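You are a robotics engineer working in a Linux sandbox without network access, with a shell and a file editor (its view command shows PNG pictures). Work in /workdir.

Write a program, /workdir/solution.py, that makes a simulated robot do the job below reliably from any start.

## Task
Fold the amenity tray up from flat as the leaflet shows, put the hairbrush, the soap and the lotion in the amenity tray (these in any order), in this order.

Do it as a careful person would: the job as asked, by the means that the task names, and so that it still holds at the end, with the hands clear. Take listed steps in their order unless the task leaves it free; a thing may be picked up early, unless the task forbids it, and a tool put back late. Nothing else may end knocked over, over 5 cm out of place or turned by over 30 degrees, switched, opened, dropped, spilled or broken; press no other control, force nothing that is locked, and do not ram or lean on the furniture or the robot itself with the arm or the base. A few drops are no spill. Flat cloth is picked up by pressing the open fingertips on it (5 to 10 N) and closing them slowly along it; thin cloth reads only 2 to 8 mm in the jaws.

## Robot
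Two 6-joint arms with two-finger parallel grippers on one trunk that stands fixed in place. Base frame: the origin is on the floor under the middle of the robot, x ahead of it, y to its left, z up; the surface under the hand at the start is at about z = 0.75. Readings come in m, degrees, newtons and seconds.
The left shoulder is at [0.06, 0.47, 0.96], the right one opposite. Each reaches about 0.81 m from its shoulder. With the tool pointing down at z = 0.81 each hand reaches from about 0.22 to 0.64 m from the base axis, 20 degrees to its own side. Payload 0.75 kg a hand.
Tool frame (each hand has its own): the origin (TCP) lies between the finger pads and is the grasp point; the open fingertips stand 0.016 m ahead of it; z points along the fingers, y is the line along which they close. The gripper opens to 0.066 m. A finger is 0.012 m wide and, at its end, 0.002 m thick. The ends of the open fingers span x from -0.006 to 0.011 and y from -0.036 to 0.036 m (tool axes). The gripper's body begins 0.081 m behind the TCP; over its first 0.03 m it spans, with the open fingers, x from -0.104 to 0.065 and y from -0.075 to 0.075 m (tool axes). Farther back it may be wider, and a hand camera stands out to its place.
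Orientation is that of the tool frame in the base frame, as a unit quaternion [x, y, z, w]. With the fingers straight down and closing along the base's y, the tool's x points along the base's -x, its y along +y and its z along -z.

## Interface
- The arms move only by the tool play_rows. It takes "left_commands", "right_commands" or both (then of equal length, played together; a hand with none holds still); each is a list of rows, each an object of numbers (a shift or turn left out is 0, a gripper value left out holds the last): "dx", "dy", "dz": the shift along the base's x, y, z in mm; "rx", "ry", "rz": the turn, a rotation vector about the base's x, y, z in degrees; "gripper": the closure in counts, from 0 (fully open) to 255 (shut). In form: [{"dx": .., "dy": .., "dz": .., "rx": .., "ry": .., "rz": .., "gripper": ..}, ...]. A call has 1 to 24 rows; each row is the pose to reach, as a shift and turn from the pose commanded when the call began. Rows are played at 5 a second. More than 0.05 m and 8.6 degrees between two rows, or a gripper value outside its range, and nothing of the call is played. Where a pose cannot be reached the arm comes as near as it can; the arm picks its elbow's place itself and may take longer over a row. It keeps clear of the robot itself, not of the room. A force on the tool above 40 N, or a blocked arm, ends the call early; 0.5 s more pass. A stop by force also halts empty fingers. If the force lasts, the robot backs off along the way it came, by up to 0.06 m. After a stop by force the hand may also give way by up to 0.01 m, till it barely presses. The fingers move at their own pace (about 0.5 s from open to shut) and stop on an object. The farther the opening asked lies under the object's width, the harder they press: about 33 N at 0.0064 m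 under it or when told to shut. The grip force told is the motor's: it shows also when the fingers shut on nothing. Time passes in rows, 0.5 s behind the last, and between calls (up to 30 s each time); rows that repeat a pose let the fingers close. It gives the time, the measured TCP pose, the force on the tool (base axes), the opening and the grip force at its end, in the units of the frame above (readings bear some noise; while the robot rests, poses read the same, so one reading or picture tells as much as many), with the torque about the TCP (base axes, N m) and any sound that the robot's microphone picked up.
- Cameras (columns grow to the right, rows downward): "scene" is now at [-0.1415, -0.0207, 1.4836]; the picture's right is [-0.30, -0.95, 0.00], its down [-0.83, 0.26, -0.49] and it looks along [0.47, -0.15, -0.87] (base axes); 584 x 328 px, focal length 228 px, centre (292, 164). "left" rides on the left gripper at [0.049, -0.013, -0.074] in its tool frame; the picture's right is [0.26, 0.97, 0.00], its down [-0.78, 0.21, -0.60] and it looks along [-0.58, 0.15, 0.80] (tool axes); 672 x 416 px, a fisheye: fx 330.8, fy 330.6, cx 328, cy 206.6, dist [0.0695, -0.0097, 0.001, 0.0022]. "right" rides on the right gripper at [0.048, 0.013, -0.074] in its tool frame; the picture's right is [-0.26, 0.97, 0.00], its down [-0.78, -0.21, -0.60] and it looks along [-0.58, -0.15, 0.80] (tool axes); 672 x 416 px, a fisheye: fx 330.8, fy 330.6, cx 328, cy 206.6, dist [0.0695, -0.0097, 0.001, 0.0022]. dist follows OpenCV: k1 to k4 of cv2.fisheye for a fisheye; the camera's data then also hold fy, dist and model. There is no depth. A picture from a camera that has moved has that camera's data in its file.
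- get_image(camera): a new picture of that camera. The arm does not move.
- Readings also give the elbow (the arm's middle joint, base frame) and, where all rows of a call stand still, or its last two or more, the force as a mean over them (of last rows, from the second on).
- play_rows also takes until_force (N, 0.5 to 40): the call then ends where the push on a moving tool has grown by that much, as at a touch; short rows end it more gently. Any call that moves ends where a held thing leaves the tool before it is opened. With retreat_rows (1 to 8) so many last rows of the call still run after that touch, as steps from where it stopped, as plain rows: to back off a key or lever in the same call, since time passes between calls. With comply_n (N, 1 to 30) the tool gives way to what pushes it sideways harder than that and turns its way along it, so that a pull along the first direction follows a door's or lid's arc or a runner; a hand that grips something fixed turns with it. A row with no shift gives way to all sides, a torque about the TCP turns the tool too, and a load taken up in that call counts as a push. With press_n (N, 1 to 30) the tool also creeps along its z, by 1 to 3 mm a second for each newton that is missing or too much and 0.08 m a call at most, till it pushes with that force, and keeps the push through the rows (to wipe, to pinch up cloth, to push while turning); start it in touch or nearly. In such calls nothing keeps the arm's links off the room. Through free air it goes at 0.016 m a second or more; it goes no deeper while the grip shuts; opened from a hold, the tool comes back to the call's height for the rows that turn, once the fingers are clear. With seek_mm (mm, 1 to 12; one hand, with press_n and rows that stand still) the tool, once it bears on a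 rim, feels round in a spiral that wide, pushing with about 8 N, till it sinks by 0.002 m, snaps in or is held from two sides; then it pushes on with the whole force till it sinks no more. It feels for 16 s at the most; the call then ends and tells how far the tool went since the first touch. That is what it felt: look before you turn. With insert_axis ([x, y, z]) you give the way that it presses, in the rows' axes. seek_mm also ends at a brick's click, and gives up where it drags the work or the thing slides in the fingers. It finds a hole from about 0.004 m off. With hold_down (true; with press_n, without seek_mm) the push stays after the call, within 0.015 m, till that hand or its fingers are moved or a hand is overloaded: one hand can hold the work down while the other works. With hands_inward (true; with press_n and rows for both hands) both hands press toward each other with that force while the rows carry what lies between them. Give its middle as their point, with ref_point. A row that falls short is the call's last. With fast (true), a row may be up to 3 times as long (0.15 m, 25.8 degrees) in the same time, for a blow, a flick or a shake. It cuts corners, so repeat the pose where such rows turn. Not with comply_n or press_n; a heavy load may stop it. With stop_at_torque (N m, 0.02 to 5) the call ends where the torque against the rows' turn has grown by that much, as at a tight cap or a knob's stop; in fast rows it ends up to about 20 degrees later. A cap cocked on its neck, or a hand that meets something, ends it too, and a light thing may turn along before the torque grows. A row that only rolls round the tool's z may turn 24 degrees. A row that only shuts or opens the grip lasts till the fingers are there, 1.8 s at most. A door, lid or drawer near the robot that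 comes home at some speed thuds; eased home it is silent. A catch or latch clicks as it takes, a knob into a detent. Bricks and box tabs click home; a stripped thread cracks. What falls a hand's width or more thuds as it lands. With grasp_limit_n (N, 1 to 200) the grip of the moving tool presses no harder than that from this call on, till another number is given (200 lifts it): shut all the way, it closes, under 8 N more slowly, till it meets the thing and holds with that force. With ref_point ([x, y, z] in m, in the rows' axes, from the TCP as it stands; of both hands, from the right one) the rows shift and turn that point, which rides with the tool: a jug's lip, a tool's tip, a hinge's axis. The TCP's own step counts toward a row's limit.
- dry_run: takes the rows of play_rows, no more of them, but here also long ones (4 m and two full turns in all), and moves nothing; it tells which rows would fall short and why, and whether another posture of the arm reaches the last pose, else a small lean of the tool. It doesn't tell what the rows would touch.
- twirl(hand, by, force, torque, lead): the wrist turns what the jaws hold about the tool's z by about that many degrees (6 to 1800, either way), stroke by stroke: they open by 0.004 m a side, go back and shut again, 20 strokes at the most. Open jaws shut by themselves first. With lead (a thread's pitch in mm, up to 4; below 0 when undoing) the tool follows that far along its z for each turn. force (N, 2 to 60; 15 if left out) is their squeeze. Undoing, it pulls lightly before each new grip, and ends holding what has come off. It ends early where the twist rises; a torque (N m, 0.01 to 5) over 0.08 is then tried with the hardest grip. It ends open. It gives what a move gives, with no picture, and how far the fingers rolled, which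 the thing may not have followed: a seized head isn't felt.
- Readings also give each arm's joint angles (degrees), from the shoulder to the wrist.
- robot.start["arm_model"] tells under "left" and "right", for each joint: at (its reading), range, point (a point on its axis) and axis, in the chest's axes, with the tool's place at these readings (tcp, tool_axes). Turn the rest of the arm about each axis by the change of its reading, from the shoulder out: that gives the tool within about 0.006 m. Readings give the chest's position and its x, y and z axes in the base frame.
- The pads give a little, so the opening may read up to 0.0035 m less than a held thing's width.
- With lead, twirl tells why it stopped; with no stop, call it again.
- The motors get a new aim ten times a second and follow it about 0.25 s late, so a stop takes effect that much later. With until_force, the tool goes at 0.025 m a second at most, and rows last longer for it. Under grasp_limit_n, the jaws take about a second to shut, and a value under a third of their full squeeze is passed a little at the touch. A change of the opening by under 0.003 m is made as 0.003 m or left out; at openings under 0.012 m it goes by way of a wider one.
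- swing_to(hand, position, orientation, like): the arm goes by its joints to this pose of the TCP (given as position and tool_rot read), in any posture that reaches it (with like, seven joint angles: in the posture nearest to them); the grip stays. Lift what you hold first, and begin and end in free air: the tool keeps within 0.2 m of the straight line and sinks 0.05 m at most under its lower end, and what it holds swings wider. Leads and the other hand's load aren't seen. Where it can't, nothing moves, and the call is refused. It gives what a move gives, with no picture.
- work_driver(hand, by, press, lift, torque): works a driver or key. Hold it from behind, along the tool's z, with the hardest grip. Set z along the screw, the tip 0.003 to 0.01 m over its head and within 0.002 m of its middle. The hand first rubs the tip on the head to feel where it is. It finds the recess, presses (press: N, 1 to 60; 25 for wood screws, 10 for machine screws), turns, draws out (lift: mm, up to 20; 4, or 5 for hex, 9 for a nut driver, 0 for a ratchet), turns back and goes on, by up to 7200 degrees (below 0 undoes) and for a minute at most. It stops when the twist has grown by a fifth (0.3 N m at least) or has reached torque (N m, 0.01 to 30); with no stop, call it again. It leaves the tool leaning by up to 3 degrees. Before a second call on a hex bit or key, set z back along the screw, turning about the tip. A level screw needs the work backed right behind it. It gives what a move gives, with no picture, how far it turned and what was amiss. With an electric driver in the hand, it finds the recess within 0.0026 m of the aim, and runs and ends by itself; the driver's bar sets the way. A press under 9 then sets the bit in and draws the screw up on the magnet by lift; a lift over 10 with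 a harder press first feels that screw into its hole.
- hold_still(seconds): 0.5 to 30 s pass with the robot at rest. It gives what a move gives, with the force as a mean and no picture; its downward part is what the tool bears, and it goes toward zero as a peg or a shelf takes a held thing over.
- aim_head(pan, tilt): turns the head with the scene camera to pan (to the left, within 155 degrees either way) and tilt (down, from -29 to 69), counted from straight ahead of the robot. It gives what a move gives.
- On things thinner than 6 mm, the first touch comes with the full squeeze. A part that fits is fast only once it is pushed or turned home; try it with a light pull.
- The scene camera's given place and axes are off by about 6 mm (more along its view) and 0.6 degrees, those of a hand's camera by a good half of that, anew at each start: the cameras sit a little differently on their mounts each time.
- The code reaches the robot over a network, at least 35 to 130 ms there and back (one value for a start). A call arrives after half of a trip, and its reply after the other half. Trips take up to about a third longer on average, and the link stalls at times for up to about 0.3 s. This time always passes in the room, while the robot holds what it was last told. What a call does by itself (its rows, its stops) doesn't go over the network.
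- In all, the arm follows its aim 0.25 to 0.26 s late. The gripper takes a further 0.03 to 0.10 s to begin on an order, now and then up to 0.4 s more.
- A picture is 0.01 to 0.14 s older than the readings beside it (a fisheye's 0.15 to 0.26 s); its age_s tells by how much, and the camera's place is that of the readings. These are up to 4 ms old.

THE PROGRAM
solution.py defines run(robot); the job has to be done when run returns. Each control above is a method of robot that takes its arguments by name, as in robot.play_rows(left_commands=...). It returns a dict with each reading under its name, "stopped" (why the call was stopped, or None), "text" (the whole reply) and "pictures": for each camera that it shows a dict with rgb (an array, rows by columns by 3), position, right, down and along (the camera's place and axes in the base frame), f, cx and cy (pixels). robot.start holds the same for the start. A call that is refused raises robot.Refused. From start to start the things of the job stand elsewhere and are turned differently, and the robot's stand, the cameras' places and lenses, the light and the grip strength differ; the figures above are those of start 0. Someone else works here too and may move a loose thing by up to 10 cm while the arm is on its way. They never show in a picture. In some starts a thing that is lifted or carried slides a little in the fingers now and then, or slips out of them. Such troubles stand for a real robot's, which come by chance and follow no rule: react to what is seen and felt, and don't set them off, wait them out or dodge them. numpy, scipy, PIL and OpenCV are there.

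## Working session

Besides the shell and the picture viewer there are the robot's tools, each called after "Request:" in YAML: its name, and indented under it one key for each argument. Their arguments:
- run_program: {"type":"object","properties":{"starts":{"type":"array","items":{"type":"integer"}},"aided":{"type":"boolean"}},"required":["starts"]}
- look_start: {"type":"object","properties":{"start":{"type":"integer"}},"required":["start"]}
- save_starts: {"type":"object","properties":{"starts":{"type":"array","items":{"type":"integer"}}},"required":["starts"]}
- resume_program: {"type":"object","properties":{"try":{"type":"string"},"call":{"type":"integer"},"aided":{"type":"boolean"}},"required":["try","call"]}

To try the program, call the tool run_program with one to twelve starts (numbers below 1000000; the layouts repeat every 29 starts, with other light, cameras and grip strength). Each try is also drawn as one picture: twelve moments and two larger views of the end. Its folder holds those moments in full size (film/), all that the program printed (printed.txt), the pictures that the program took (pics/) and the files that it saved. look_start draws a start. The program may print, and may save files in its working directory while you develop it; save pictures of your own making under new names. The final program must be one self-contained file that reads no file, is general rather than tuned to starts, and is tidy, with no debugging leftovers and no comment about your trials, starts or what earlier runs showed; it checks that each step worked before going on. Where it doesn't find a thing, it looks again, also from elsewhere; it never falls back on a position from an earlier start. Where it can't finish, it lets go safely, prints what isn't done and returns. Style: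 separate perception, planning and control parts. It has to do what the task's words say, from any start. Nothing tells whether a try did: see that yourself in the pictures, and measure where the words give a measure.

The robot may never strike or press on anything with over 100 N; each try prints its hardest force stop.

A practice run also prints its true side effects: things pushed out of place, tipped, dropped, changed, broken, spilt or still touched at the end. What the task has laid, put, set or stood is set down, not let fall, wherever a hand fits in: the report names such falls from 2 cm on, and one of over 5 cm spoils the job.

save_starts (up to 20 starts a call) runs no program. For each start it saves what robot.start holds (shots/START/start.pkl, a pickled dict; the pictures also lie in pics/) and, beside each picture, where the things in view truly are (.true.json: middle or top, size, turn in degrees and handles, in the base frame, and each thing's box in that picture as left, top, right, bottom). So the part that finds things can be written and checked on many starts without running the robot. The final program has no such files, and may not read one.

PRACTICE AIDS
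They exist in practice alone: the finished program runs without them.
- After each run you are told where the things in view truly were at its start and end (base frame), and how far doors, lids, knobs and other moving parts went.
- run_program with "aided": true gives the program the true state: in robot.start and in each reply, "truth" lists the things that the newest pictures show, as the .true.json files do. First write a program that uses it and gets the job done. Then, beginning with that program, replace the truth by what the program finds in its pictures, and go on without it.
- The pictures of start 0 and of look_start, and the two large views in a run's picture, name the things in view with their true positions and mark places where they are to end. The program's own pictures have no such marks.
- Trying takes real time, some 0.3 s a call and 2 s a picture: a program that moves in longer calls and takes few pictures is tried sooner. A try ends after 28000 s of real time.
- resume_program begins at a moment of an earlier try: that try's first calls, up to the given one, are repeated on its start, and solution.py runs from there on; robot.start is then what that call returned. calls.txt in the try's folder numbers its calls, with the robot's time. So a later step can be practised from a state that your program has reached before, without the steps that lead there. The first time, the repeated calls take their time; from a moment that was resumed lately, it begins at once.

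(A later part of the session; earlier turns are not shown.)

```bash
cd /workdir; cat dev/p4_planning.py
```

```text
# ======================================================================================
# Planning
# ======================================================================================

class Setback(Exception):
    """A step did not go as planned, or cannot be planned."""


class Slip(Setback):
    """What the fingers held has left them."""

    def __init__(self, row):
        super().__init__("what the fingers held has left them")
        self.row = row


@dataclass
class Waypoint:
    """A pose of the fingertips, with the opening and the force that they are to exert there.

    aside is how far along the tool's y from their middle that force acts.
    """
    pose: Pose
    opening: float = None
    push: np.ndarray = field(default_factory=lambda: np.zeros(3))
    aside: float = 0.0

    def raised(self, by):
        return Waypoint(self.pose.shifted(Z * by), self.opening)

    def withdrawn(self, by):
        return Waypoint(self.pose.shifted(-self.pose.R[:, 2] * by), self.opening)


def placed(frame, waypoints):
    return [replace(w, pose=frame @ w.pose, push=frame.R @ w.push) for w in waypoints]


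def tool_at(point, z, x):
    """The pose that has the middle between the fingertips at a point."""
    R = axes_from(z, x)
    return Pose(R, point - R[:, 0] * TIP_MIDDLE)


def leaning(toward, angle):
    """Where the fingers point when the hand leans toward a side."""
    return -Z * cosd(angle) - toward * sind(angle)


def heading(angle):
    return vec(cosd(angle), sind(angle), 0)


def reachable(chain, waypoints, margin=8.0):
    """Whether an arm can pass through the waypoints without unwinding its wrist."""
    if not all(chain.reaches(w.pose, margin) for w in waypoints):
        return False
    return np.abs(np.diff([chain.solve(w.pose) for w in waypoints], axis=0)).max(initial=0) < 150


def clearance(waypoints, points, fingers=True):
    return min(hand_gap(w.pose, w.opening, points, fingers) for w in waypoints)


def first(options, failure):
    for option in options:
        return option
    raise Setback(failure)


class Scene:
    """What is known of the table and the things on it."""

    def __init__(self, bench, tray, items):
        self.bench, self.tray, self.items = bench, tray, {item.name: item for item in items}

    def surroundings(self, without=()):
        """Points on everything but the tray."""
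        return np.vstack([self.bench.fixed, *(item.skin() for name, item in self.items.items() if name not in without)])

    def everything(self, without=()):
        return np.vstack([self.surroundings(without), self.tray.skin()])

    def packed(self):
        return [name for name, item in self.items.items() if holds(self.tray, item)]

    def shift_tray(self, pose):
        """Moves the tray with what lies in it."""
        for name in self.packed():
            self.items[name] = self.items[name].at(pose @ self.tray.pose.inverse() @ self.items[name].pose)
        self.tray = self.tray.at(pose)

    def room_gauge(self):
        """Gives a function that tells how much room the tray would have on the table at some poses."""
        points = self.surroundings(self.packed())
        tree = cKDTree(points[points[:, 2] < TABLE + 30, :2])
        outline = self.tray.at(Pose()).skin()[::2]
        return lambda *poses: min(tree.query(pose(outline)[:, :2], distance_upper_bound=40)[0].min(initial=40)
                                  for pose in poses)


def holds(tray, item):
    """Whether an item lies within the walls of the folded tray and low in it."""
    local = tray.pose.inverse()(np.vstack(item.solids()))
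    return np.all(np.abs(local[:, :2]) < INSIDE + 5) and local[:, 2].min() < 20


# ---- Free flight and looking ----------------------------------------------------------

def rest_pose(chain):
    return Pose(axes_from(-Z, -X), (270, chain.shoulder.p[1], TABLE + 260))


def plan_flight(chain, start, goal, opening, obstacles):
    """Waypoints through free air: straight if that is clear, else higher or nearer to the shoulder."""
    def room(poses):
        return min(min(hand_gap(pose, opening, obstacles), hand_skin(pose, opening)[:, 2].min() - TABLE) for pose in poses)

    def withdrawn(pose, up, back):
        return pose.shifted(Z * up + back * unit((chain.shoulder.p - pose.p) * (1, 1, 0)))

    needed = min(12.0, room([start, goal]) - 1)
    routes = [[]] + [[withdrawn(start, up, back), withdrawn(goal, up, back)]
                     for back in (0, 50, 110) for up in (30, 70, 120)] + [[withdrawn(start, 90, 50), rest_pose(chain)]]
    best = None
    for route in routes:
        stops = [start, *route, goal]
        poses = [pose for a, b in zip(stops, stops[1:]) for pose in chain.way(a, b)]
        if all(chain.reaches(pose) for pose in poses):
            gap = room(poses)
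            if gap >= needed:
                return [Waypoint(pose, opening) for pose in poses]
            best = max(best or (gap, poses), (gap, poses), key=lambda pair: pair[0])
    if best is None or best[0] < min(3.0, needed - 3):
        raise Setback("there is no clear way for the hand")
    return [Waypoint(pose, opening) for pose in best[1]]


def plan_retreat(chain, start):
    """Waypoints back along the fingers and up, to above the tray's rim."""
    rise = max(0.0, TABLE + 110 - start.p[2])
    back = start.shifted(-start.R[:, 2] * min(rise, 12) + Z * min(rise, 4))
    for inward in (0, 20, 50, 90):
        up = back.shifted(Z * rise + inward * unit((chain.shoulder.p - start.p) * (1, 1, 0)))
        if chain.reaches(up):
            return [Waypoint(back), Waypoint(up)]
    return [Waypoint(back)]


def viewpoint(chain, mount, target, distance, roll, obstacles, side=0.0, lean=5.0):
    """A pose from which a hand's camera sees the target ahead of its open fingers; None if there is none.

    The hand leans toward its shoulder as far as it has to, and by side to the left of that.
    """
    inward = unit((chain.shoulder.p - target) * (1, 1, 0))
    sight = unit(vec(-0.56, -0.1 * np.sign(mount.p[1]), 0.82))
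    for farther, angle in itertools.product((0, 50, 110), np.arange(lean, 62, 6)):
        z = turn(inward * side) @ leaning(inward, angle)
        R = axes_from(z, turn(Z * roll) @ inward)
        pose = Pose(R, target - R @ (sight * (distance + farther) + mount.p))
        steep = -(R @ sight)[2] > 0.55
        if (steep and pose.p[2] > TABLE + 85 and chain.reaches(pose, 14)
                and hand_gap(pose, FULL_OPENING, obstacles) > 22):
            return pose
    return None


def viewpoints(chain, mount, target, distance, obstacles, wishes):
    """Those of the wished views (roll, side, lean) that can be had."""
    poses = (viewpoint(chain, mount, target, distance, roll, obstacles, side, lean) for roll, side, lean in wishes)
    return (pose for pose in poses if pose is not None)


CALIBRATION_VIEWS = [(0, 0, -20), (-55, 15, 5), (-110, 0, 20), (0, 25, 5), (55, -15, 5), (110, 0, 20), (0, -25, 5),
                     (-140, 10, 30), (140, -10, 30), (-30, -10, 0), (30, 10, 0), (-80, -15, 10), (80, 15, 10)]
CLOSE_VIEWS = [(-40, 0, -13), (40, 0, -13), (0, 0, 8), (0, 20, -13), (0, -20, -13), (-90, 0, 0), (90, 0, 0),
               (-140, 0, 20), (140, 0, 20)]


# ---- Raising a panel from the table with one hand --------------------------------------

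HOOKED = 30.0  # From this angle on, a panel's edge stays on the finger without being gripped.
CLOSING = 36.0  # From this angle between a panel and the jaws on, closing them folds it.


@dataclass
class Jaw:
    """The fingers set across a crease: one is anchored behind it, the other works the panel beyond it.

    The frame, given in the tray's, lies under the crease with y toward the panel. The hand tilts about the anchored fingertip;
    it may also lean along the crease, on the fingertips' corners.
    """
    frame: Pose
    flip: int
    width: float
    lean: float = 0.0

    def at(self, anchor, tilt, span, opening=None, press=0.0, lift=0.0, grip=0.0):
        """The arm takes over as much of the grip's force as would make the anchored finger slip."""
        push = self.frame.R @ vec(0, -max(0.0, grip - press / 2), -press)
        middle = vec(0, -anchor, CARD + lift) + vec(0, cosd(tilt), sind(tilt)) * span / 2
        corner = Pose.about(X * (TIP_MIDDLE - TIP_HALF_WIDTH * np.sign(self.lean)), Y * self.lean)
        return Waypoint(self.frame @ tool_at(middle, leaning(-Y, tilt), self.flip * X) @ corner,
                        span if opening is None else max(0.0, opening), push, self.flip * span / 2)

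    def anchor(self, angle):
        """How far behind the crease the one finger can stand while the other clears the panel's edge."""
        return min(46.0, FULL_OPENING - 3.2 - self.width * cosd(angle) - CARD / 2 * sind(angle))

    def span(self, anchor, tilt, angle):
        """The opening at which the working finger touches the panel."""
        face = (np.linspace(0, self.width, 200)[:, None] * vec(cosd(angle), sind(angle))
                + CARD / 2 * vec(sind(angle), -cosd(angle) - 1) + (anchor, 0))
        depth = face @ vec(-sind(tilt), cosd(tilt))
        return (face @ vec(cosd(tilt), sind(tilt)) - 0.1 * depth)[depth >= min(0, depth.max())].max()

    def profile(self, anchor, angle, tilt, most, goal):
        """Pairs of the panel's angle and the hand's tilt: the edge is levered up till the jaws can close on it."""
        pairs = [(angle, tilt)]
        depth = self.width * sind(angle - tilt) - anchor * sind(tilt)
        while angle - tilt < CLOSING + 4 and tilt < most:
            tilt = min(tilt + 2.5, most)
            angle = tilt + np.degrees(np.arcsin((depth + anchor * sind(tilt)) / self.width))
            pairs.append((angle, tilt))
        if pairs[0][0] > HOOKED and angle - tilt >= CLOSING:
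            most = max(tilt, min(most, 42))
            top = goal if anchor > 32 else min(134, most + 84 + max(0, anchor - 18))
            pairs += [(a, min(most, tilt + 0.7 * max(0, a - max(angle, tilt + 55))))
                      for a in np.linspace(angle, top, int((top - angle) / 3.5) + 2)[1:]]
        return pairs

    def stroke(self, anchor, profile, grip):
        """Waypoints along a profile; with a grip, the fingers keep to the edge with that force while they lever it."""
        angles, tilts = np.transpose(profile)
        spans = vec(*(self.span(anchor, tilt, angle) - 0.5 for angle, tilt in profile))
        squeezes = 14 if grip else np.interp(angles, (110, 145), (3.5, 9))
        presses = np.interp(angles, (20, 60, 115, 145), (27, 22, 18, 24))
        return [self.at(anchor, *values, grip=grip)
                for values in zip(tilts, spans, np.minimum.accumulate(spans - squeezes), presses)]

    def release(self, anchor, profile):
        """Waypoints that let the panel spring back while the card is still held down.

        The hand comes upright before it rises, as card clings to a fingertip that has pressed it at a slant.
        """
        back = [(angle, tilt) for angle, tilt in profile[::-2] if angle - tilt > CLOSING + 10] or profile[-1:]
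        spans = [min(FULL_OPENING, self.span(anchor, tilt, angle) + 2) for angle, tilt in back]
        return [*(self.at(anchor, tilt, span, press=8) for (_, tilt), span in zip(back, spans)),
                self.at(anchor, back[-1][1], FULL_OPENING, press=4), self.at(anchor, back[-1][1] / 2, FULL_OPENING, press=2),
                self.at(anchor, 0, FULL_OPENING)]

    def stance(self, pose, opening):
        """The anchor and the tilt that a pose in the tray's frame amounts to."""
        local = self.frame.inverse() @ pose
        tilt = bearing(*-self.flip * local.R[1:, 1])
        return opening / 2 * cosd(tilt) - local(X * TIP_MIDDLE)[1], tilt


HOVER = 75.0


FLAP_JAW = Jaw(Pose.level(TOP_HINGE, 0, 0, -90), -1, FLAP_WIDTH)


def wall_jaw(chain, tray, side, surroundings, margin=8.0):
    """How the hand can be set on a long wall so that it can make all its strokes; None if it cannot."""
    for wanted, lean in ((margin + 14, 0), (margin + 14, 10), (margin, 0), (margin, 10), (margin, 17)):
        options = []
        for station, flip, sign in itertools.product((0, 30, -30, 60, -60), SIDES, SIDES if lean else [0]):
            jaw = Jaw(Pose.level(station, side * WALL_HINGE, 0, 90 - 90 * side), flip, WALL_WIDTH, sign * lean)
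            keys = placed(tray.pose, [jaw.at(15, -3, 66, lift=HOVER), *(jaw.at(15, tilt, 62) for tilt in (-3, 20, 28, 34, 40, 46)),
                                      *(jaw.at(46, tilt, 66 - tilt) for tilt in (42, 34, 27, 20, 0))])
            if reachable(chain, keys, wanted) and clearance(keys, surroundings) > 12 + margin / 2:
                options.append((abs(station) + abs(chain.solve(keys[0].pose)[5]) / 10, jaw))
        if options:
            return min(options, key=lambda option: option[0])[1]
    return None


def wall_profile(jaw, tray, side, anchor, tilt, goal):
    """The farthest stroke that keeps the hand's body off the other long wall."""
    other = tray.skin(without=[name for name in PANELS if name != ("wall", -side)])
    angle = max(0.0, tray.folds["wall", side])
    needed = np.interp(tray.folds["wall", -side], (40, 60), (4.5, 8.5))
    for most in (46, 42, 40, 38, 36, 34, 32, 29) if angle > 6 else (27,):
        profile = jaw.profile(anchor, angle, tilt, most, goal)
        if clearance(jaw.stroke(anchor, profile, 0), other, fingers=False) > needed:
            break
    return profile


def plan_drag(chain, scene, least):
    """The hand's place on the blank and the shortest shift, of some least length, after which the long walls can be raised."""
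    tray, room, surroundings = scene.tray, scene.room_gauge(), scene.surroundings()
    grid = box_corners(np.arange(-160, 161, 20), np.arange(-160, 261, 20), [0])
    shifts = sorted((shift for shift in grid if np.linalg.norm(shift) >= least), key=np.linalg.norm)
    inward = unit((chain.shoulder.p - tray.pose.p) * (1, 1, 0))

    def options():
        for (margin, gap), shift in itertools.product(((22, 32), (22, 20), (14, 12)), shifts):
            goal = tray.at(tray.pose.shifted(shift))
            if not scene.bench.carries(goal.pose) or room(goal.pose) < gap:
                continue
            if room(*(tray.pose.shifted(shift * k / 4) for k in range(1, 4))) < min(gap, room(tray.pose) - 1):
                continue
            if all(wall_jaw(chain, goal, side, surroundings, margin) for side in SIDES):
                for lean in (0, 12, 24, 36):
                    press = Waypoint(tool_at(tray.pose.p + Z * CARD, leaning(inward, lean), inward), 60.0)
                    keys = [press.raised(HOVER), press, Waypoint(press.pose.shifted(shift), 60.0)]
                    if reachable(chain, keys, 20) and clearance(keys, surroundings) > 12:
                        yield press, shift

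    return first(options(), "the blank cannot be brought within reach")


# ---- Closing the end at the tray's +x; all waypoints are in the tray's frame -------------

def ear_grip(side, angle, opening=0.0):
< truncated lines 320-355 >
... while it pinches, which draws the flap up and its tabs off the floor.
    """
    approach = [astride(150, 115, 30, 46), astride(150, 84, 30, 46)]
    roll = [astride(122, 78, 30, 46), astride(84, 72, 30, 48, 0, (-1.3, 0)), astride(57, 57, 28, 49, 0, (-1.3, -1.3)),
            astride(55, 38, 20, 48, 0, (0, -2)), astride(60, 23, 10, 41, 1, (0, -2)), astride(68, 13, 1, 32, 1.5, (0, -0.7))]
    pinch = [astride(100, 12, lean, span, squeeze, outer=True)
             for lean, span, squeeze in ((-4, 27, 2), (-3, 25, 5), (1, 22, 8), (5, 18, 10), (8, 14, 14))]
    return approach, roll, pinch


def seating_grip(lean=0.0, opening=0.0, press=0.0):
    return Waypoint(tool_at(vec(94.5, 0, 12), leaning(X, lean), Y), opening, -press * Z)


def ridge_press(height=RIM_HEIGHT, press=0.0):
    return Waypoint(tool_at(vec(93, 0, height), -Z, -X), 56.0, -press * Z)


def end_routines():
    """Key waypoints of each unbroken stretch of work on an end."""
    jaw = FLAP_JAW
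    return [[jaw.at(10, -2, 66, lift=HOVER), jaw.at(10, -2, 66), jaw.at(10, 31, 62)],
            *([ear_grip(side, -45, 66).raised(HOVER), *(ear_grip(side, a) for a in (-45, 0, 45, 95, 125, 150))] for side in SIDES),
            sum(raising_pass(), [])[::2], sum(rolling_pass(), []) + [seating_grip(-12), seating_grip().raised(HOVER)],
            [ridge_press(), ridge_press().raised(50)]]


END_ROUTINES = end_routines()
WATCH = ear_grip(1, 0, FULL_OPENING).raised(HOVER)


def holding_poses(tray):
    """Where the shut fingers of the other hand can press the floor down meanwhile, the best first."""
    worker = np.vstack([hand_skin(w.pose, w.opening) for routine in END_ROUTINES for w in routine])
    worker, card = worker[worker[:, 0] < 60], tray.at(Pose()).skin(without=["floor"])
    found = []
    for x, y, lean, toward, roll in itertools.product((-16, -26, -36, -46, -58, -70), (0, -20, 20), range(15, 51, 5),
                                                      (180, 160, 140, 120, 200), range(0, 360, 45)):
        pose = tool_at(vec(x, y, CARD), leaning(heading(toward), lean), heading(toward + roll))
        if pose(BODY_SKIN)[:, 2].min() > 12:
            gap = min(hand_gap(pose, 0, card) - 1, 6)
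            if gap > 0 and (gap := min(gap, hand_gap(pose, 0, worker) - 5)) > 0:
                found.append((lean + 2 * max(0, -40 - x) + abs(y) / 4 - 5 * gap, Waypoint(pose, 0.0, Z * min(-15, x * 0.3))))
    return [hold for _, hold in sorted(found, key=lambda pair: pair[0])]


def plan_hold(chain, frame, holds, surroundings, margin):
    """The waypoint that holds the tray down and one above it to come from; None if there is none."""
    for hold in holds:
        if chain.spare_reach(frame @ hold.pose) > margin + 2:
            hold, = placed(frame, [hold])
            above = hold.withdrawn(40).raised(50)
            if reachable(chain, [hold, hold.raised(10), above], margin) and clearance([hold, above], surroundings) > 6 + margin / 2:
                return hold, above
    return None


def workable(worker, holder, frame, holds, surroundings, margin):
    routines = [placed(frame, routine) for routine in END_ROUTINES]
    return (all(reachable(worker, routine, margin) for routine in routines)
            and plan_hold(holder, frame, holds, surroundings, margin) is not None
            and all(clearance(routine, surroundings) > 4 + margin / 2 for routine in routines))


def work_poses(worker, holder, scene, holds):
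    """Poses of the tray at which its +x end can be closed, the best first."""
    room, surroundings = scene.room_gauge(), scene.surroundings()
    grid = box_corners(np.arange(345, 540, 10), np.arange(45, 345, 10), np.arange(50, 111, 7.5))
    frames = (Pose.level(x, y, TABLE, yaw) for x, y, yaw in
              sorted(grid, key=lambda pose: np.linalg.norm((pose - (400, 130, 85)) * (1, 0.7, 1.5))))
    frames = [frame for frame in frames if scene.bench.carries(frame, 60, 7) and room(frame) > 10]
    for margin in (18, 11, 6):
        for frame in frames:
            if room(frame) > margin and workable(worker, holder, frame, holds, surroundings, margin):
                yield frame


# ---- Carrying the tray by a long wall ----------------------------------------------------

def carrying_grips():
    return [Waypoint(tool_at(vec(station, side * WALL_HINGE, 26), leaning(X, lean), flip * X), 34.0)
            for station, lean in ((0, 0), (40, 0), (-40, 0), (35, 22), (-35, -22))
            for side, flip in itertools.product(SIDES, SIDES)]


def plan_carry(chain, scene, goals):
    """A grip in the tray's frame and the tray's poses on a clear way to one of the goals."""
    start, room, surroundings = scene.tray.pose, scene.room_gauge(), scene.surroundings()
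    needed = min(12.0, room(start) - 2)
    spots = box_corners(np.arange(380, 521, 35), np.arange(100, 381, 40), [TABLE])

    def way(goal, spot, swing):
        def slide(a, b, yaw):
            return [Pose.level(*p, yaw) for p in np.linspace(a, b, int(np.linalg.norm(b - a) / 20) + 2)[1:]]

        turning = [Pose.level(*spot, start.yaw + a) for a in np.linspace(0, swing, int(abs(swing) / 5) + 2)[1:]]
        return [start, *slide(start.p, spot, start.yaw), *turning, *slide(spot, goal.p, goal.yaw)]

    def options():
        for goal in goals:
            swing = wrap(goal.yaw - start.yaw)
            swings = [swing, swing - 360 * np.sign(swing)] if abs(swing) > 110 else [swing]
            detours = sorted([goal.p, start.p, *spots], key=lambda p: np.linalg.norm(p - start.p) + np.linalg.norm(p - goal.p))
            ways = [way(goal, spot, swing) for spot, swing in itertools.product(detours[:24], swings)]
            ample = min(24.0, room(goal) - 2)
            for poses in sorted(ways, key=lambda poses: room(*poses[3::2], goal) < ample):
                if room(*poses[::2]) < needed:
                    continue
                for grip in carrying_grips():
                    keys = [Waypoint(pose @ grip.pose, grip.opening) for pose in [*poses[::4], goal]]
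                    keys = [keys[0].raised(HOVER), *keys, keys[-1].raised(HOVER)]
                    if reachable(chain, keys) and clearance(keys, surroundings) > 10:
                        yield grip, poses

    return first(options(), "there is no clear way for the tray")


# ---- Packing -----------------------------------------------------------------------------

SLOTS = {"hairbrush": vec(-8, 31), "soap": vec(38, -24), "lotion": vec(-40, -19)}
FLOOR_GRID = box_corners(np.arange(-70, 71, 10), np.arange(-40, 41, 5), [0])[:, :2]
CRUISE = 96.0
TIGHT_MARGIN = 4.0


@dataclass
class Move:
    """How an item is taken and, in the tray's frame, where it comes in over the rim, where it is put and how it then lies."""
    item: Item
    take: Waypoint
    entry: Waypoint
    put: Waypoint
    stowed: Item


def grasps(chain, item, obstacles, margin):
    """Poses of the hand in the item's footing, each with a waypoint at which the arm can take the item like that.

    The hand tilts toward a finger only where it has no room otherwise.
    """
    frame, (_, width, _) = item.footing()
    obstacles = obstacles[obstacles[:, 2] > frame.p[2] + 5]
    for tilts in ([0], [8, -8], [15, -15]):
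        found = []
        for tilt, lean, flip in itertools.product(tilts, (0, 12, 24, 35), SIDES):
            height = 42 if item.upright else 8 + width / 2 * sind(abs(tilt))
            grasp = Pose.about(Z * height, X * tilt) @ tool_at(Z * height, leaning(X, lean), flip * X)
            takes = [Waypoint(frame @ Pose.level(0, 0, 0, yaw) @ grasp, min(FULL_OPENING, width + spare))
                     for spare in (24, 13) for yaw in range(0, 360, 30 if item.upright else 180)]
            for take in sorted(takes, key=lambda take: abs(chain.solve(take.pose)[5]) - 20 * take.opening):
                keys = [take.raised(lift) for lift in (CRUISE, 40, 0)]
                if reachable(chain, keys, 2 * margin) and clearance(keys, obstacles) > margin:
                    found.append((grasp, take))
                    break
        if found or item.upright or margin > TIGHT_MARGIN:
            break
    return found


def moves_to(slot, item, takes, tray, others, margin):
    """The moves that put an item at a slot of the tray, clear of its walls and of the other items in it.

    Beside a wall the hand tilts away from it, so that the item comes down on an edge and settles when it is let go.
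    """
    frame, (_, width, _) = item.footing()
    beside = np.vstack([np.zeros((0, 3)), *(other.skin() for other in others)])
    obstacles, taken, moves = np.vstack([tray.skin(), beside]), cKDTree(beside[:, :2]), []
    for yaw in range(0, 360, 30 if item.upright else 90):
        footing = Pose.level(*slot, CARD, yaw)
        stowed = item.at(footing @ frame.inverse() @ item.pose)
        outline = stowed.skin()[:, :2]
        (to_end, to_wall), to_others = (INSIDE - np.abs(outline)).min(axis=0), taken.query(outline)[0].min() - 1
        if to_wall < 2.4 or min(to_end, to_others) < margin:
            continue
        inward = -Y * np.sign(slot[1]) * np.clip(8 - to_wall, 0, to_others)
        tilts = [0] if item.upright else [tilt for tilt in (0, 9, -9, 18, -18) if width * sind(abs(tilt)) < 9]
        for (grasp, take), tilt in itertools.product(takes, tilts):
            put = Waypoint(footing @ Pose.about(-Y * np.sign(tilt) * width / 2, X * tilt) @ grasp, width + 6)
            entry = Waypoint(put.pose.shifted(inward), put.opening)
            gap = clearance([put, entry.raised(25), put.withdrawn(22)], obstacles) - CARD / 2
            if gap > margin - 1:
                merit = 2 * min(gap, 8) - abs(tilt) / 4 - 20 * (1 + put.pose.R[2, 2])
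                moves.append((merit, Move(item, take, entry, put, stowed)))
    return [move for _, move in sorted(moves, key=lambda pair: -pair[0])]


class PackingPlan:
    """The ways in which the items that are still outside can go into the tray, in the four mirror images of one layout."""

    def __init__(self, chain, scene, order, margin):
        self.chain, self.scene, self.margin = chain, scene, margin
        self.surroundings = scene.surroundings(list(scene.items))
        takes = {name: grasps(chain, scene.items[name], scene.everything(order[:count + 1]), margin)
                 for count, name in enumerate(order)}
        layouts = [self.layout(takes, mirror) for mirror in itertools.product(SIDES, SIDES)] if all(takes.values()) else []
        self.layouts = sorted(filter(all, layouts), key=self.displacement)

    @staticmethod
    def displacement(stages):
        """How far the items of a layout lie from their own slots, in steps that ignore small differences."""
        return sum(np.linalg.norm(np.abs(move.stowed.pose.p[:2]) - np.abs(SLOTS[move.item.name])) // 5 for move, *_ in stages)

    def layout(self, takes, mirror):
        """For each item in turn, the moves to the free slot that is nearest to its own."""
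        frame, tray, stages = self.scene.tray.pose.inverse(), self.scene.tray.at(Pose()), []
        others = [item.at(frame @ item.pose) for name, item in self.scene.items.items() if name not in takes]
        for name, its_takes in takes.items():
            own = SLOTS[name] * mirror
            slots = [own, *sorted(FLOOR_GRID, key=lambda slot: np.linalg.norm((slot - own) * (1, 2)))]
            options = (moves_to(slot, self.scene.items[name], its_takes, tray, others, self.margin) for slot in slots)
            stages.append(next(filter(None, options), []))
            others += [move.stowed for move in stages[-1][:1]]
        return stages

    def fits(self, frame, move, spare):
        if self.chain.spare_reach(frame @ move.put.pose) < spare:
            return False
        keys = placed(frame, [move.entry.raised(CRUISE), move.put, move.put.withdrawn(22)])
        return reachable(self.chain, keys, spare) and clearance(keys, self.surroundings) > 8 + spare / 2

    def first_move(self, frame, spare):
        """The first move of a layout that the arm can reach in full with the tray at some pose; None if there is none."""
        for stages in self.layouts:
            if all(any(self.fits(frame, move, spare) for move in moves) for moves in stages):
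                return next(move for move in stages[0] if self.fits(frame, move, spare))
        return None

    def tray_poses(self):
        """Poses of the tray at which it can be packed, those near the arm's shoulder and near its present place first."""
        start, bench, room = self.scene.tray.pose, self.scene.bench, self.scene.room_gauge()

        def distance(frame):
            return np.linalg.norm((frame.p - self.chain.shoulder.p)[:2])

        def cost(frame):
            return (2 * max(540, distance(frame)) + 2 * max(0, bench.overhang(frame) + 10)
                    + np.linalg.norm(frame.p - start.p) / 2 + abs(wrap(frame.yaw - start.yaw)) / 4)

        grid = box_corners(np.arange(340, 541, 12), np.arange(-60, 201, 12), start.yaw + np.arange(-90, 90, 12))
        frames = (Pose.level(x, y, TABLE, yaw) for x, y, yaw in grid)
        frames = sorted((frame for frame in frames if distance(frame) < 690 and bench.carries(frame, 75, 28)), key=cost)
        return (frame for frame in frames if room(frame) > self.margin + 4 and self.first_move(frame, 2 * self.margin + 4))


def plan_packing(packer, carrier, scene):
    """The next item's move or, where the tray has to be brought nearer first, the plan for that; the other is None."""
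    outside = [name for name in SLOTS if name not in scene.packed()]
    for margin, count in itertools.product((6.0, TIGHT_MARGIN, 2.5), range(len(outside))):
        plan = PackingPlan(packer, scene, outside[count:] + outside[:count], margin)
        if move := plan.first_move(scene.tray.pose, margin):
            return move, None
        with contextlib.suppress(Setback):
            return None, plan_carry(carrier, scene, itertools.islice(plan.tray_poses(), 25) if plan.layouts else [])
    raise Setback("there is no way to get the " + " and the ".join(outside) + " into the tray")


def plan_transfer(chain, start, goal, load, obstacles, final_lift):
    """A way for a laden hand to above a goal that keeps as low as the things below allow, in case the load slips."""
    tree = cKDTree(obstacles)

    def clear(pose):
        return min(hand_gap(pose, goal.opening, obstacles), tree.query(pose(load))[0].min()) > 14 and chain.reaches(pose)

    def sinking(pose):
        return max(itertools.takewhile(lambda depth: clear(pose.shifted(-Z * depth)), np.arange(0, CRUISE - 15, 8)), default=0)

    end = goal.raised(CRUISE).pose
    begin = start.shifted(Z * (end.p[2] - start.p[2]))
    poses = [begin, *(waypoint.pose for waypoint in plan_flight(chain, begin, end, goal.opening, obstacles))]
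    depths = ndimage.minimum_filter1d([*map(sinking, poses[:-1]), CRUISE - final_lift], 3)
    return [Waypoint(pose.shifted(-Z * depth), 0.0) for pose, depth in zip(poses, depths)]
```

```bash
cd /workdir; cat dev/p7_folding.py
```

```text
# ======================================================================================
# Handling the tray
# ======================================================================================

WALLS = [("wall", side) for side in SIDES]
STANDING = 85.5


class Handler:
    """What folding and packing have in common."""

    def __init__(self, rig, lookout):
        self.rig, self.lookout = rig, lookout

    @property
    def scene(self):
        return self.lookout.scene

    @property
    def tray(self):
        return self.lookout.scene.tray

    def pinch(self, arm, what, thinnest, thickest, limit=FULL_GRIP):
        self.rig.grip(arm, 0.0, rows=4 if limit == FULL_GRIP else 8, grasp_limit_n=limit)
        if not thinnest < arm.opening < thickest:
            raise Setback(f"the fingers did not close on {what}")

    def carry(self, grip, poses):
        """Takes the tray by a long wall with the left hand, leads it through some poses and sets it down."""
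        arm = self.rig.left
        self.lookout.hover(arm, grip.raised(HOVER))
        self.rig.move(arm, *placed(self.tray.pose, [grip]), stride=15)
        self.pinch(arm, "a long wall", 0.8, 6.0)
        way = [Waypoint(pose @ grip.pose, 0.0) for pose in (self.tray.pose, *poses[1:])]
        try:
            self.rig.move(arm, *(waypoint.raised(4) for waypoint in way), way[-1], laden=True)
        finally:
            held = arm.pose @ grip.pose.inverse()
            self.scene.shift_tray(Pose.level(*held.p[:2], TABLE, held.yaw))
        self.rig.grip(arm, grip.opening)
        self.rig.move(arm, arm.aim.raised(HOVER))


class Folder(Handler):
    """Folds the tray with the left hand, while the right one holds it down where that is needed."""

    def __init__(self, rig, lookout):
        super().__init__(rig, lookout)
        self.worker, self.holder = rig.left, rig.right
        self.flap_lifted = False

    def expect(self, folds):
        self.scene.tray = self.tray.with_folds(folds)

    def follow(self, waypoints, **options):
        """Moves the working hand along waypoints in the tray's frame."""
        self.rig.move(self.worker, *placed(self.tray.pose, waypoints), **options)

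    def drag(self, least):
        """Slides the blank with the fingertips pressed on its floor."""
        press, shift = plan_drag(self.worker.chain, self.scene, least)
        self.lookout.fly(self.worker, press.raised(HOVER).pose, press.opening)
        self.lookout.confirm_tray(self.worker)
        there = press.pose.shifted(shift)
        self.rig.move(self.worker, press.raised(10))
        self.rig.move(self.worker, press, replace(press, push=-14 * Z), stride=5)
        self.rig.move(self.worker, Waypoint(there, push=-14 * Z), stride=12)
        self.rig.move(self.worker, Waypoint(there), Waypoint(there).raised(HOVER))
        self.scene.tray = self.tray.at(self.tray.pose.shifted(0.85 * shift))
        self.lookout.sight_tray()

    def take_edge(self, jaw, angle, grip):
        """Sets the fingers across a crease and, with a grip, on the panel's edge; gives their anchor and tilt."""
        anchor, tilt = jaw.anchor(angle), np.interp(angle, (10, 25), (-2.5, 0))
        span = min(FULL_OPENING, jaw.span(anchor, tilt, angle) + (0 if grip else 3))
        self.lookout.hover(self.worker, jaw.at(anchor, tilt, FULL_OPENING, lift=HOVER))
        self.follow([jaw.at(anchor, tilt, FULL_OPENING, lift=8)])
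        self.follow([jaw.at(anchor, tilt, FULL_OPENING, lift=0.7), *[jaw.at(anchor, tilt, span, lift=0.7)] * 2,
                     jaw.at(anchor, tilt, span, press=16)], stride=3.5)
        self.follow([jaw.at(anchor, tilt, span, press=26 if grip else 20)], stride=5)
        if grip:
            self.follow([jaw.at(anchor, tilt, span - 1, span - 15, press=26, grip=grip)], grasp_limit_n=float(grip))
            anchor += np.clip(self.worker.opening + 0.7 - span, -8, 2)
            felt, _ = jaw.stance(self.tray.pose.inverse() @ self.worker.pose, self.worker.opening)
            self.scene.tray = self.tray.at(self.tray.pose @ Pose(p=jaw.frame.R[:, 1] * np.clip(anchor - felt, -4, 4)))
        return anchor, tilt

    def stroke(self, jaw, angle, profile_from, grip, dwell=0.0):
        """Works a panel up once; gives the angle that it was taken to."""
        anchor, tilt = self.take_edge(jaw, angle, grip)
        profile = profile_from(anchor, tilt)
        steps, reached = jaw.stroke(anchor, profile, grip), profile[-1][0]
        try:
            self.follow(steps, laden=bool(grip))
            if grip and self.worker.opening < steps[-1].opening + 3:
                reached = angle
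            if dwell and reached > 115 and self.worker.opening < steps[-1].opening + 14:
                self.rig.wait(dwell)
        except Setback:
            anchor, tilt = jaw.stance(self.tray.pose.inverse() @ self.worker.pose, self.worker.opening)
            profile, reached = [(tilt + 20, tilt)], np.interp(tilt - 3, *np.transpose(profile)[::-1])
        self.rig.ease(self.worker, 8.0)
        self.follow(jaw.release(anchor, profile), stride=7)
        self.follow([jaw.at(anchor, 0, FULL_OPENING, lift=HOVER)])
        return reached

    def raise_walls(self):
        """Bends the long walls past upright, stroke by stroke, until they stay standing."""
        goals, misses = dict.fromkeys(SIDES, 150.0), 0
        for _ in range(24):
            side = min(SIDES, key=lambda side: self.tray.folds["wall", side])
            angle = max(0.0, self.tray.folds["wall", side])
            if angle >= STANDING:
                return
            jaws = {s: wall_jaw(self.worker.chain, self.tray, s, self.scene.surroundings()) for s in SIDES}
            if not all(jaws.values()) or misses >= 4:
                self.drag(60 if misses >= 4 else 20)
                misses = 0
                continue
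            jaw, upright = jaws[side], self.tray.at(Pose())
            grip = np.interp(angle, (2, 12), (17, 7)) + 2 * misses if angle <= HOOKED else 0.0
            reached = self.stroke(jaw, angle, lambda anchor, tilt: wall_profile(jaw, upright, side, anchor, tilt, goals[side]),
                                  grip, dwell=20)
            if reached > 140:
                goals[side] = min(goals[side] + 6, 164)
            self.expect({("wall", side): max(angle, 0.58 * reached - (0 if reached > 115 else 8))})
            ranges = {name: (0, 112) for name in WALLS}
            if reached > 125:
                ranges.update({("ear", end, side): (-84, 0) for end in SIDES})
            self.lookout.sight_tray(ranges)
            misses = misses + 1 if self.tray.folds["wall", side] < angle + 4 else 0
        raise Setback("the long walls do not stay up")

    def lift_flap(self):
        """Creases the end's flap just so far that a fingertip fits under its edge; more would spoil the roll."""
        for grip in (11.0, 14.0, 9.0, 17.0):
            felt = self.stroke(FLAP_JAW, 0.0, lambda anchor, tilt: FLAP_JAW.profile(anchor, 0.0, tilt, 31, 0), grip) > 30
            self.expect({("inner", 1): 9.0})
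            self.lookout.sight_tray(None if felt else {("inner", 1): (0, 40)})
            self.flap_lifted = self.tray.folds["inner", 1] > 1.5
            if self.flap_lifted:
                return
        raise Setback("the end's flap does not come up")

    def hold_down(self, holds):
        """Presses the floor down with the other hand, while the working one watches from above the flap."""
        plans = (plan_hold(self.holder.chain, self.tray.pose, holds, self.scene.surroundings(), margin) for margin in (6, 3, 0))
        hold, above = placed(self.tray.pose.inverse(), first(filter(None, plans), "the tray cannot be held where it lies"))
        self.lookout.fly(self.worker, self.tray.pose @ WATCH.pose)
        self.lookout.fly(self.holder, self.tray.pose @ above.pose, 0.0)
        self.lookout.confirm_tray(self.worker)
        self.rig.move(self.holder, *placed(self.tray.pose, [hold.raised(10)]), stride=15)
        self.rig.move(self.holder, *placed(self.tray.pose, [hold.raised(0), hold]), stride=5)

    def let_go(self):
        """Draws the holding hand out of the tray."""
        self.rig.move(self.holder, self.holder.aim.raised(0), stride=10)
        self.rig.move(self.holder, *plan_retreat(self.holder.chain, self.holder.aim.pose), stride=12)

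    def fold_ear(self, side):
        """Pinches an ear and bends it so far in that it stays across the end."""
        angle = max(-45.0, self.tray.folds["ear", 1, side])
        grip = ear_grip(side, angle, FULL_OPENING)
        self.lookout.hover(self.worker, grip.raised(HOVER))
        self.follow([grip], stride=15)
        self.pinch(self.worker, "an ear", 0.8, 6.0)
        self.follow(ear_swing(side, angle, 146))
        self.rig.wait(12)
        self.follow(ear_swing(side, 146, 95))
        self.expect({("ear", 1, side): 82.0})
        self.rig.grip(self.worker, 25.0)
        self.follow([ear_grip(side, 95, 25.0).raised(HOVER)])

    def raise_flap(self):
        approach, slide, lift, bend, leave = raising_pass()
        self.lookout.fly(self.worker, self.tray.pose @ approach[0].pose, approach[0].opening)
        self.flap_lifted = False
        for waypoints, stride in ((approach, 20), (slide, 5), (lift, 7), (bend, 5)):
            self.follow(waypoints, stride=stride)
        self.rig.wait(6)
        self.expect(end_folds(1, 52.0, 57.0, 11.0))
        self.follow(leave, stride=10)

    def roll_flap(self):
        """Rolls the raised flap over the ears, till it lies flat against them."""
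        approach, roll, pinch = rolling_pass()
        self.lookout.fly(self.worker, self.tray.pose @ approach[0].pose, approach[0].opening)
        self.follow(approach)
        self.follow(roll + pinch, stride=6)
        if self.worker.opening > 13:
            self.follow([seating_grip(14)], stride=2)
        self.follow([seating_grip()], stride=3)
        self.pinch(self.worker, "the three layers of the end wall", 7.0, 11.5)
        self.expect(end_folds(1, 90.0, 75.0, 105.0))

    def seat_flap(self):
        """Draws the flap down by rocking the pinched wall, at need with an eased grip, till the tabs click home."""
        for lean, grip in ((-5, FULL_GRIP), (-8, 8.0), (-11, 8.0), (-12, 16.0)):
            if self.rig.heard_click:
                break
            for limit in (2.0, 3.0, 4.0) if grip < FULL_GRIP else ():
                self.follow([seating_grip()] * 4, grasp_limit_n=limit)
            self.follow([seating_grip(lean / 2, press=4), *[seating_grip(lean, press=4)] * 2, seating_grip()],
                        stride=2, grasp_limit_n=grip)
        if not self.rig.heard_click:
            raise Setback("the end's tabs do not click into their slots")

    def press_ridge(self):
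        """Presses the end wall's top level, which drives the tabs fully home."""
        self.lookout.fly(self.worker, self.tray.pose @ ridge_press(RIM_HEIGHT + 40).pose, ridge_press().opening)
        self.follow([ridge_press(RIM_HEIGHT + 8)])
        self.follow([ridge_press(), ridge_press(press=20)], stride=3)
        self.follow([ridge_press(), ridge_press(RIM_HEIGHT + 40)])
        self.expect({**end_folds(1, 90.0, 90.0, 90.0), **dict.fromkeys(WALLS, 89.0),
                     **{("ear", 1, side): 90.0 for side in SIDES}})

    def roll_end(self):
        """Folds the end at the tray's +x until its tabs click, going on from whatever state it is in."""
        holds = holding_poses(self.tray)
        flat = self.tray.folds["outer", 1] < 35
        self.place_for_work(holds)
        if flat and not self.flap_lifted and self.tray.folds["top", 1] + self.tray.folds["inner", 1] < 7:
            self.lift_flap()
            self.place_for_work(holds)
        self.hold_down(holds)
        if flat:
            for side in SIDES:
                if self.tray.folds["ear", 1, side] < 68:
                    self.fold_ear(side)
            self.raise_flap()
        self.roll_flap()
        self.seat_flap()
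        self.let_go()
        self.rig.grip(self.worker, 30.0, grasp_limit_n=FULL_GRIP)
        self.follow([seating_grip(opening=30.0).raised(HOVER)])
        self.lookout.rest(self.holder)

    def begin_end(self):
        """Turns the tray's frame so that the end to be closed next, the nearer one to its work place, is at +x."""
        if self.tray.folds["outer", 1] > 45 or (self.tray.folds["outer", -1] < 45 and abs(wrap(self.tray.pose.yaw - 80)) > 90):
            self.scene.tray = self.tray.reversed()
        self.rig.heard_click = self.flap_lifted = False

    def review_end(self):
        ranges = {**dict.fromkeys(WALLS, (63, 112)), **{("ear", 1, side): (-84, 98) for side in SIDES},
                  **end_folds(1, (0, 91), (0, 98), (0, 112))}
        self.lookout.sight_tray(None if self.rig.heard_click else ranges)

    def close_end(self):
        if not self.rig.heard_click:
            self.roll_end()
        self.press_ridge()
        self.lookout.sight_tray({("outer", 1): (0, 91)})
        if self.tray.folds["outer", 1] < 78:
            self.rig.heard_click = False
            raise Setback("the end has sprung open")
        self.expect({("outer", 1): 90.0})

    def place_for_work(self, holds):
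        chains = self.worker.chain, self.holder.chain
        for _ in range(3):
            if workable(*chains, self.tray.pose, holds, self.scene.surroundings(), 3.0):
                return
            self.carry(*plan_carry(self.worker.chain, self.scene, work_poses(*chains, self.scene, holds)))
            self.lookout.sight_tray({name: (70, 112) for name in WALLS})
        raise Setback("the tray cannot be placed where both hands reach it")
```

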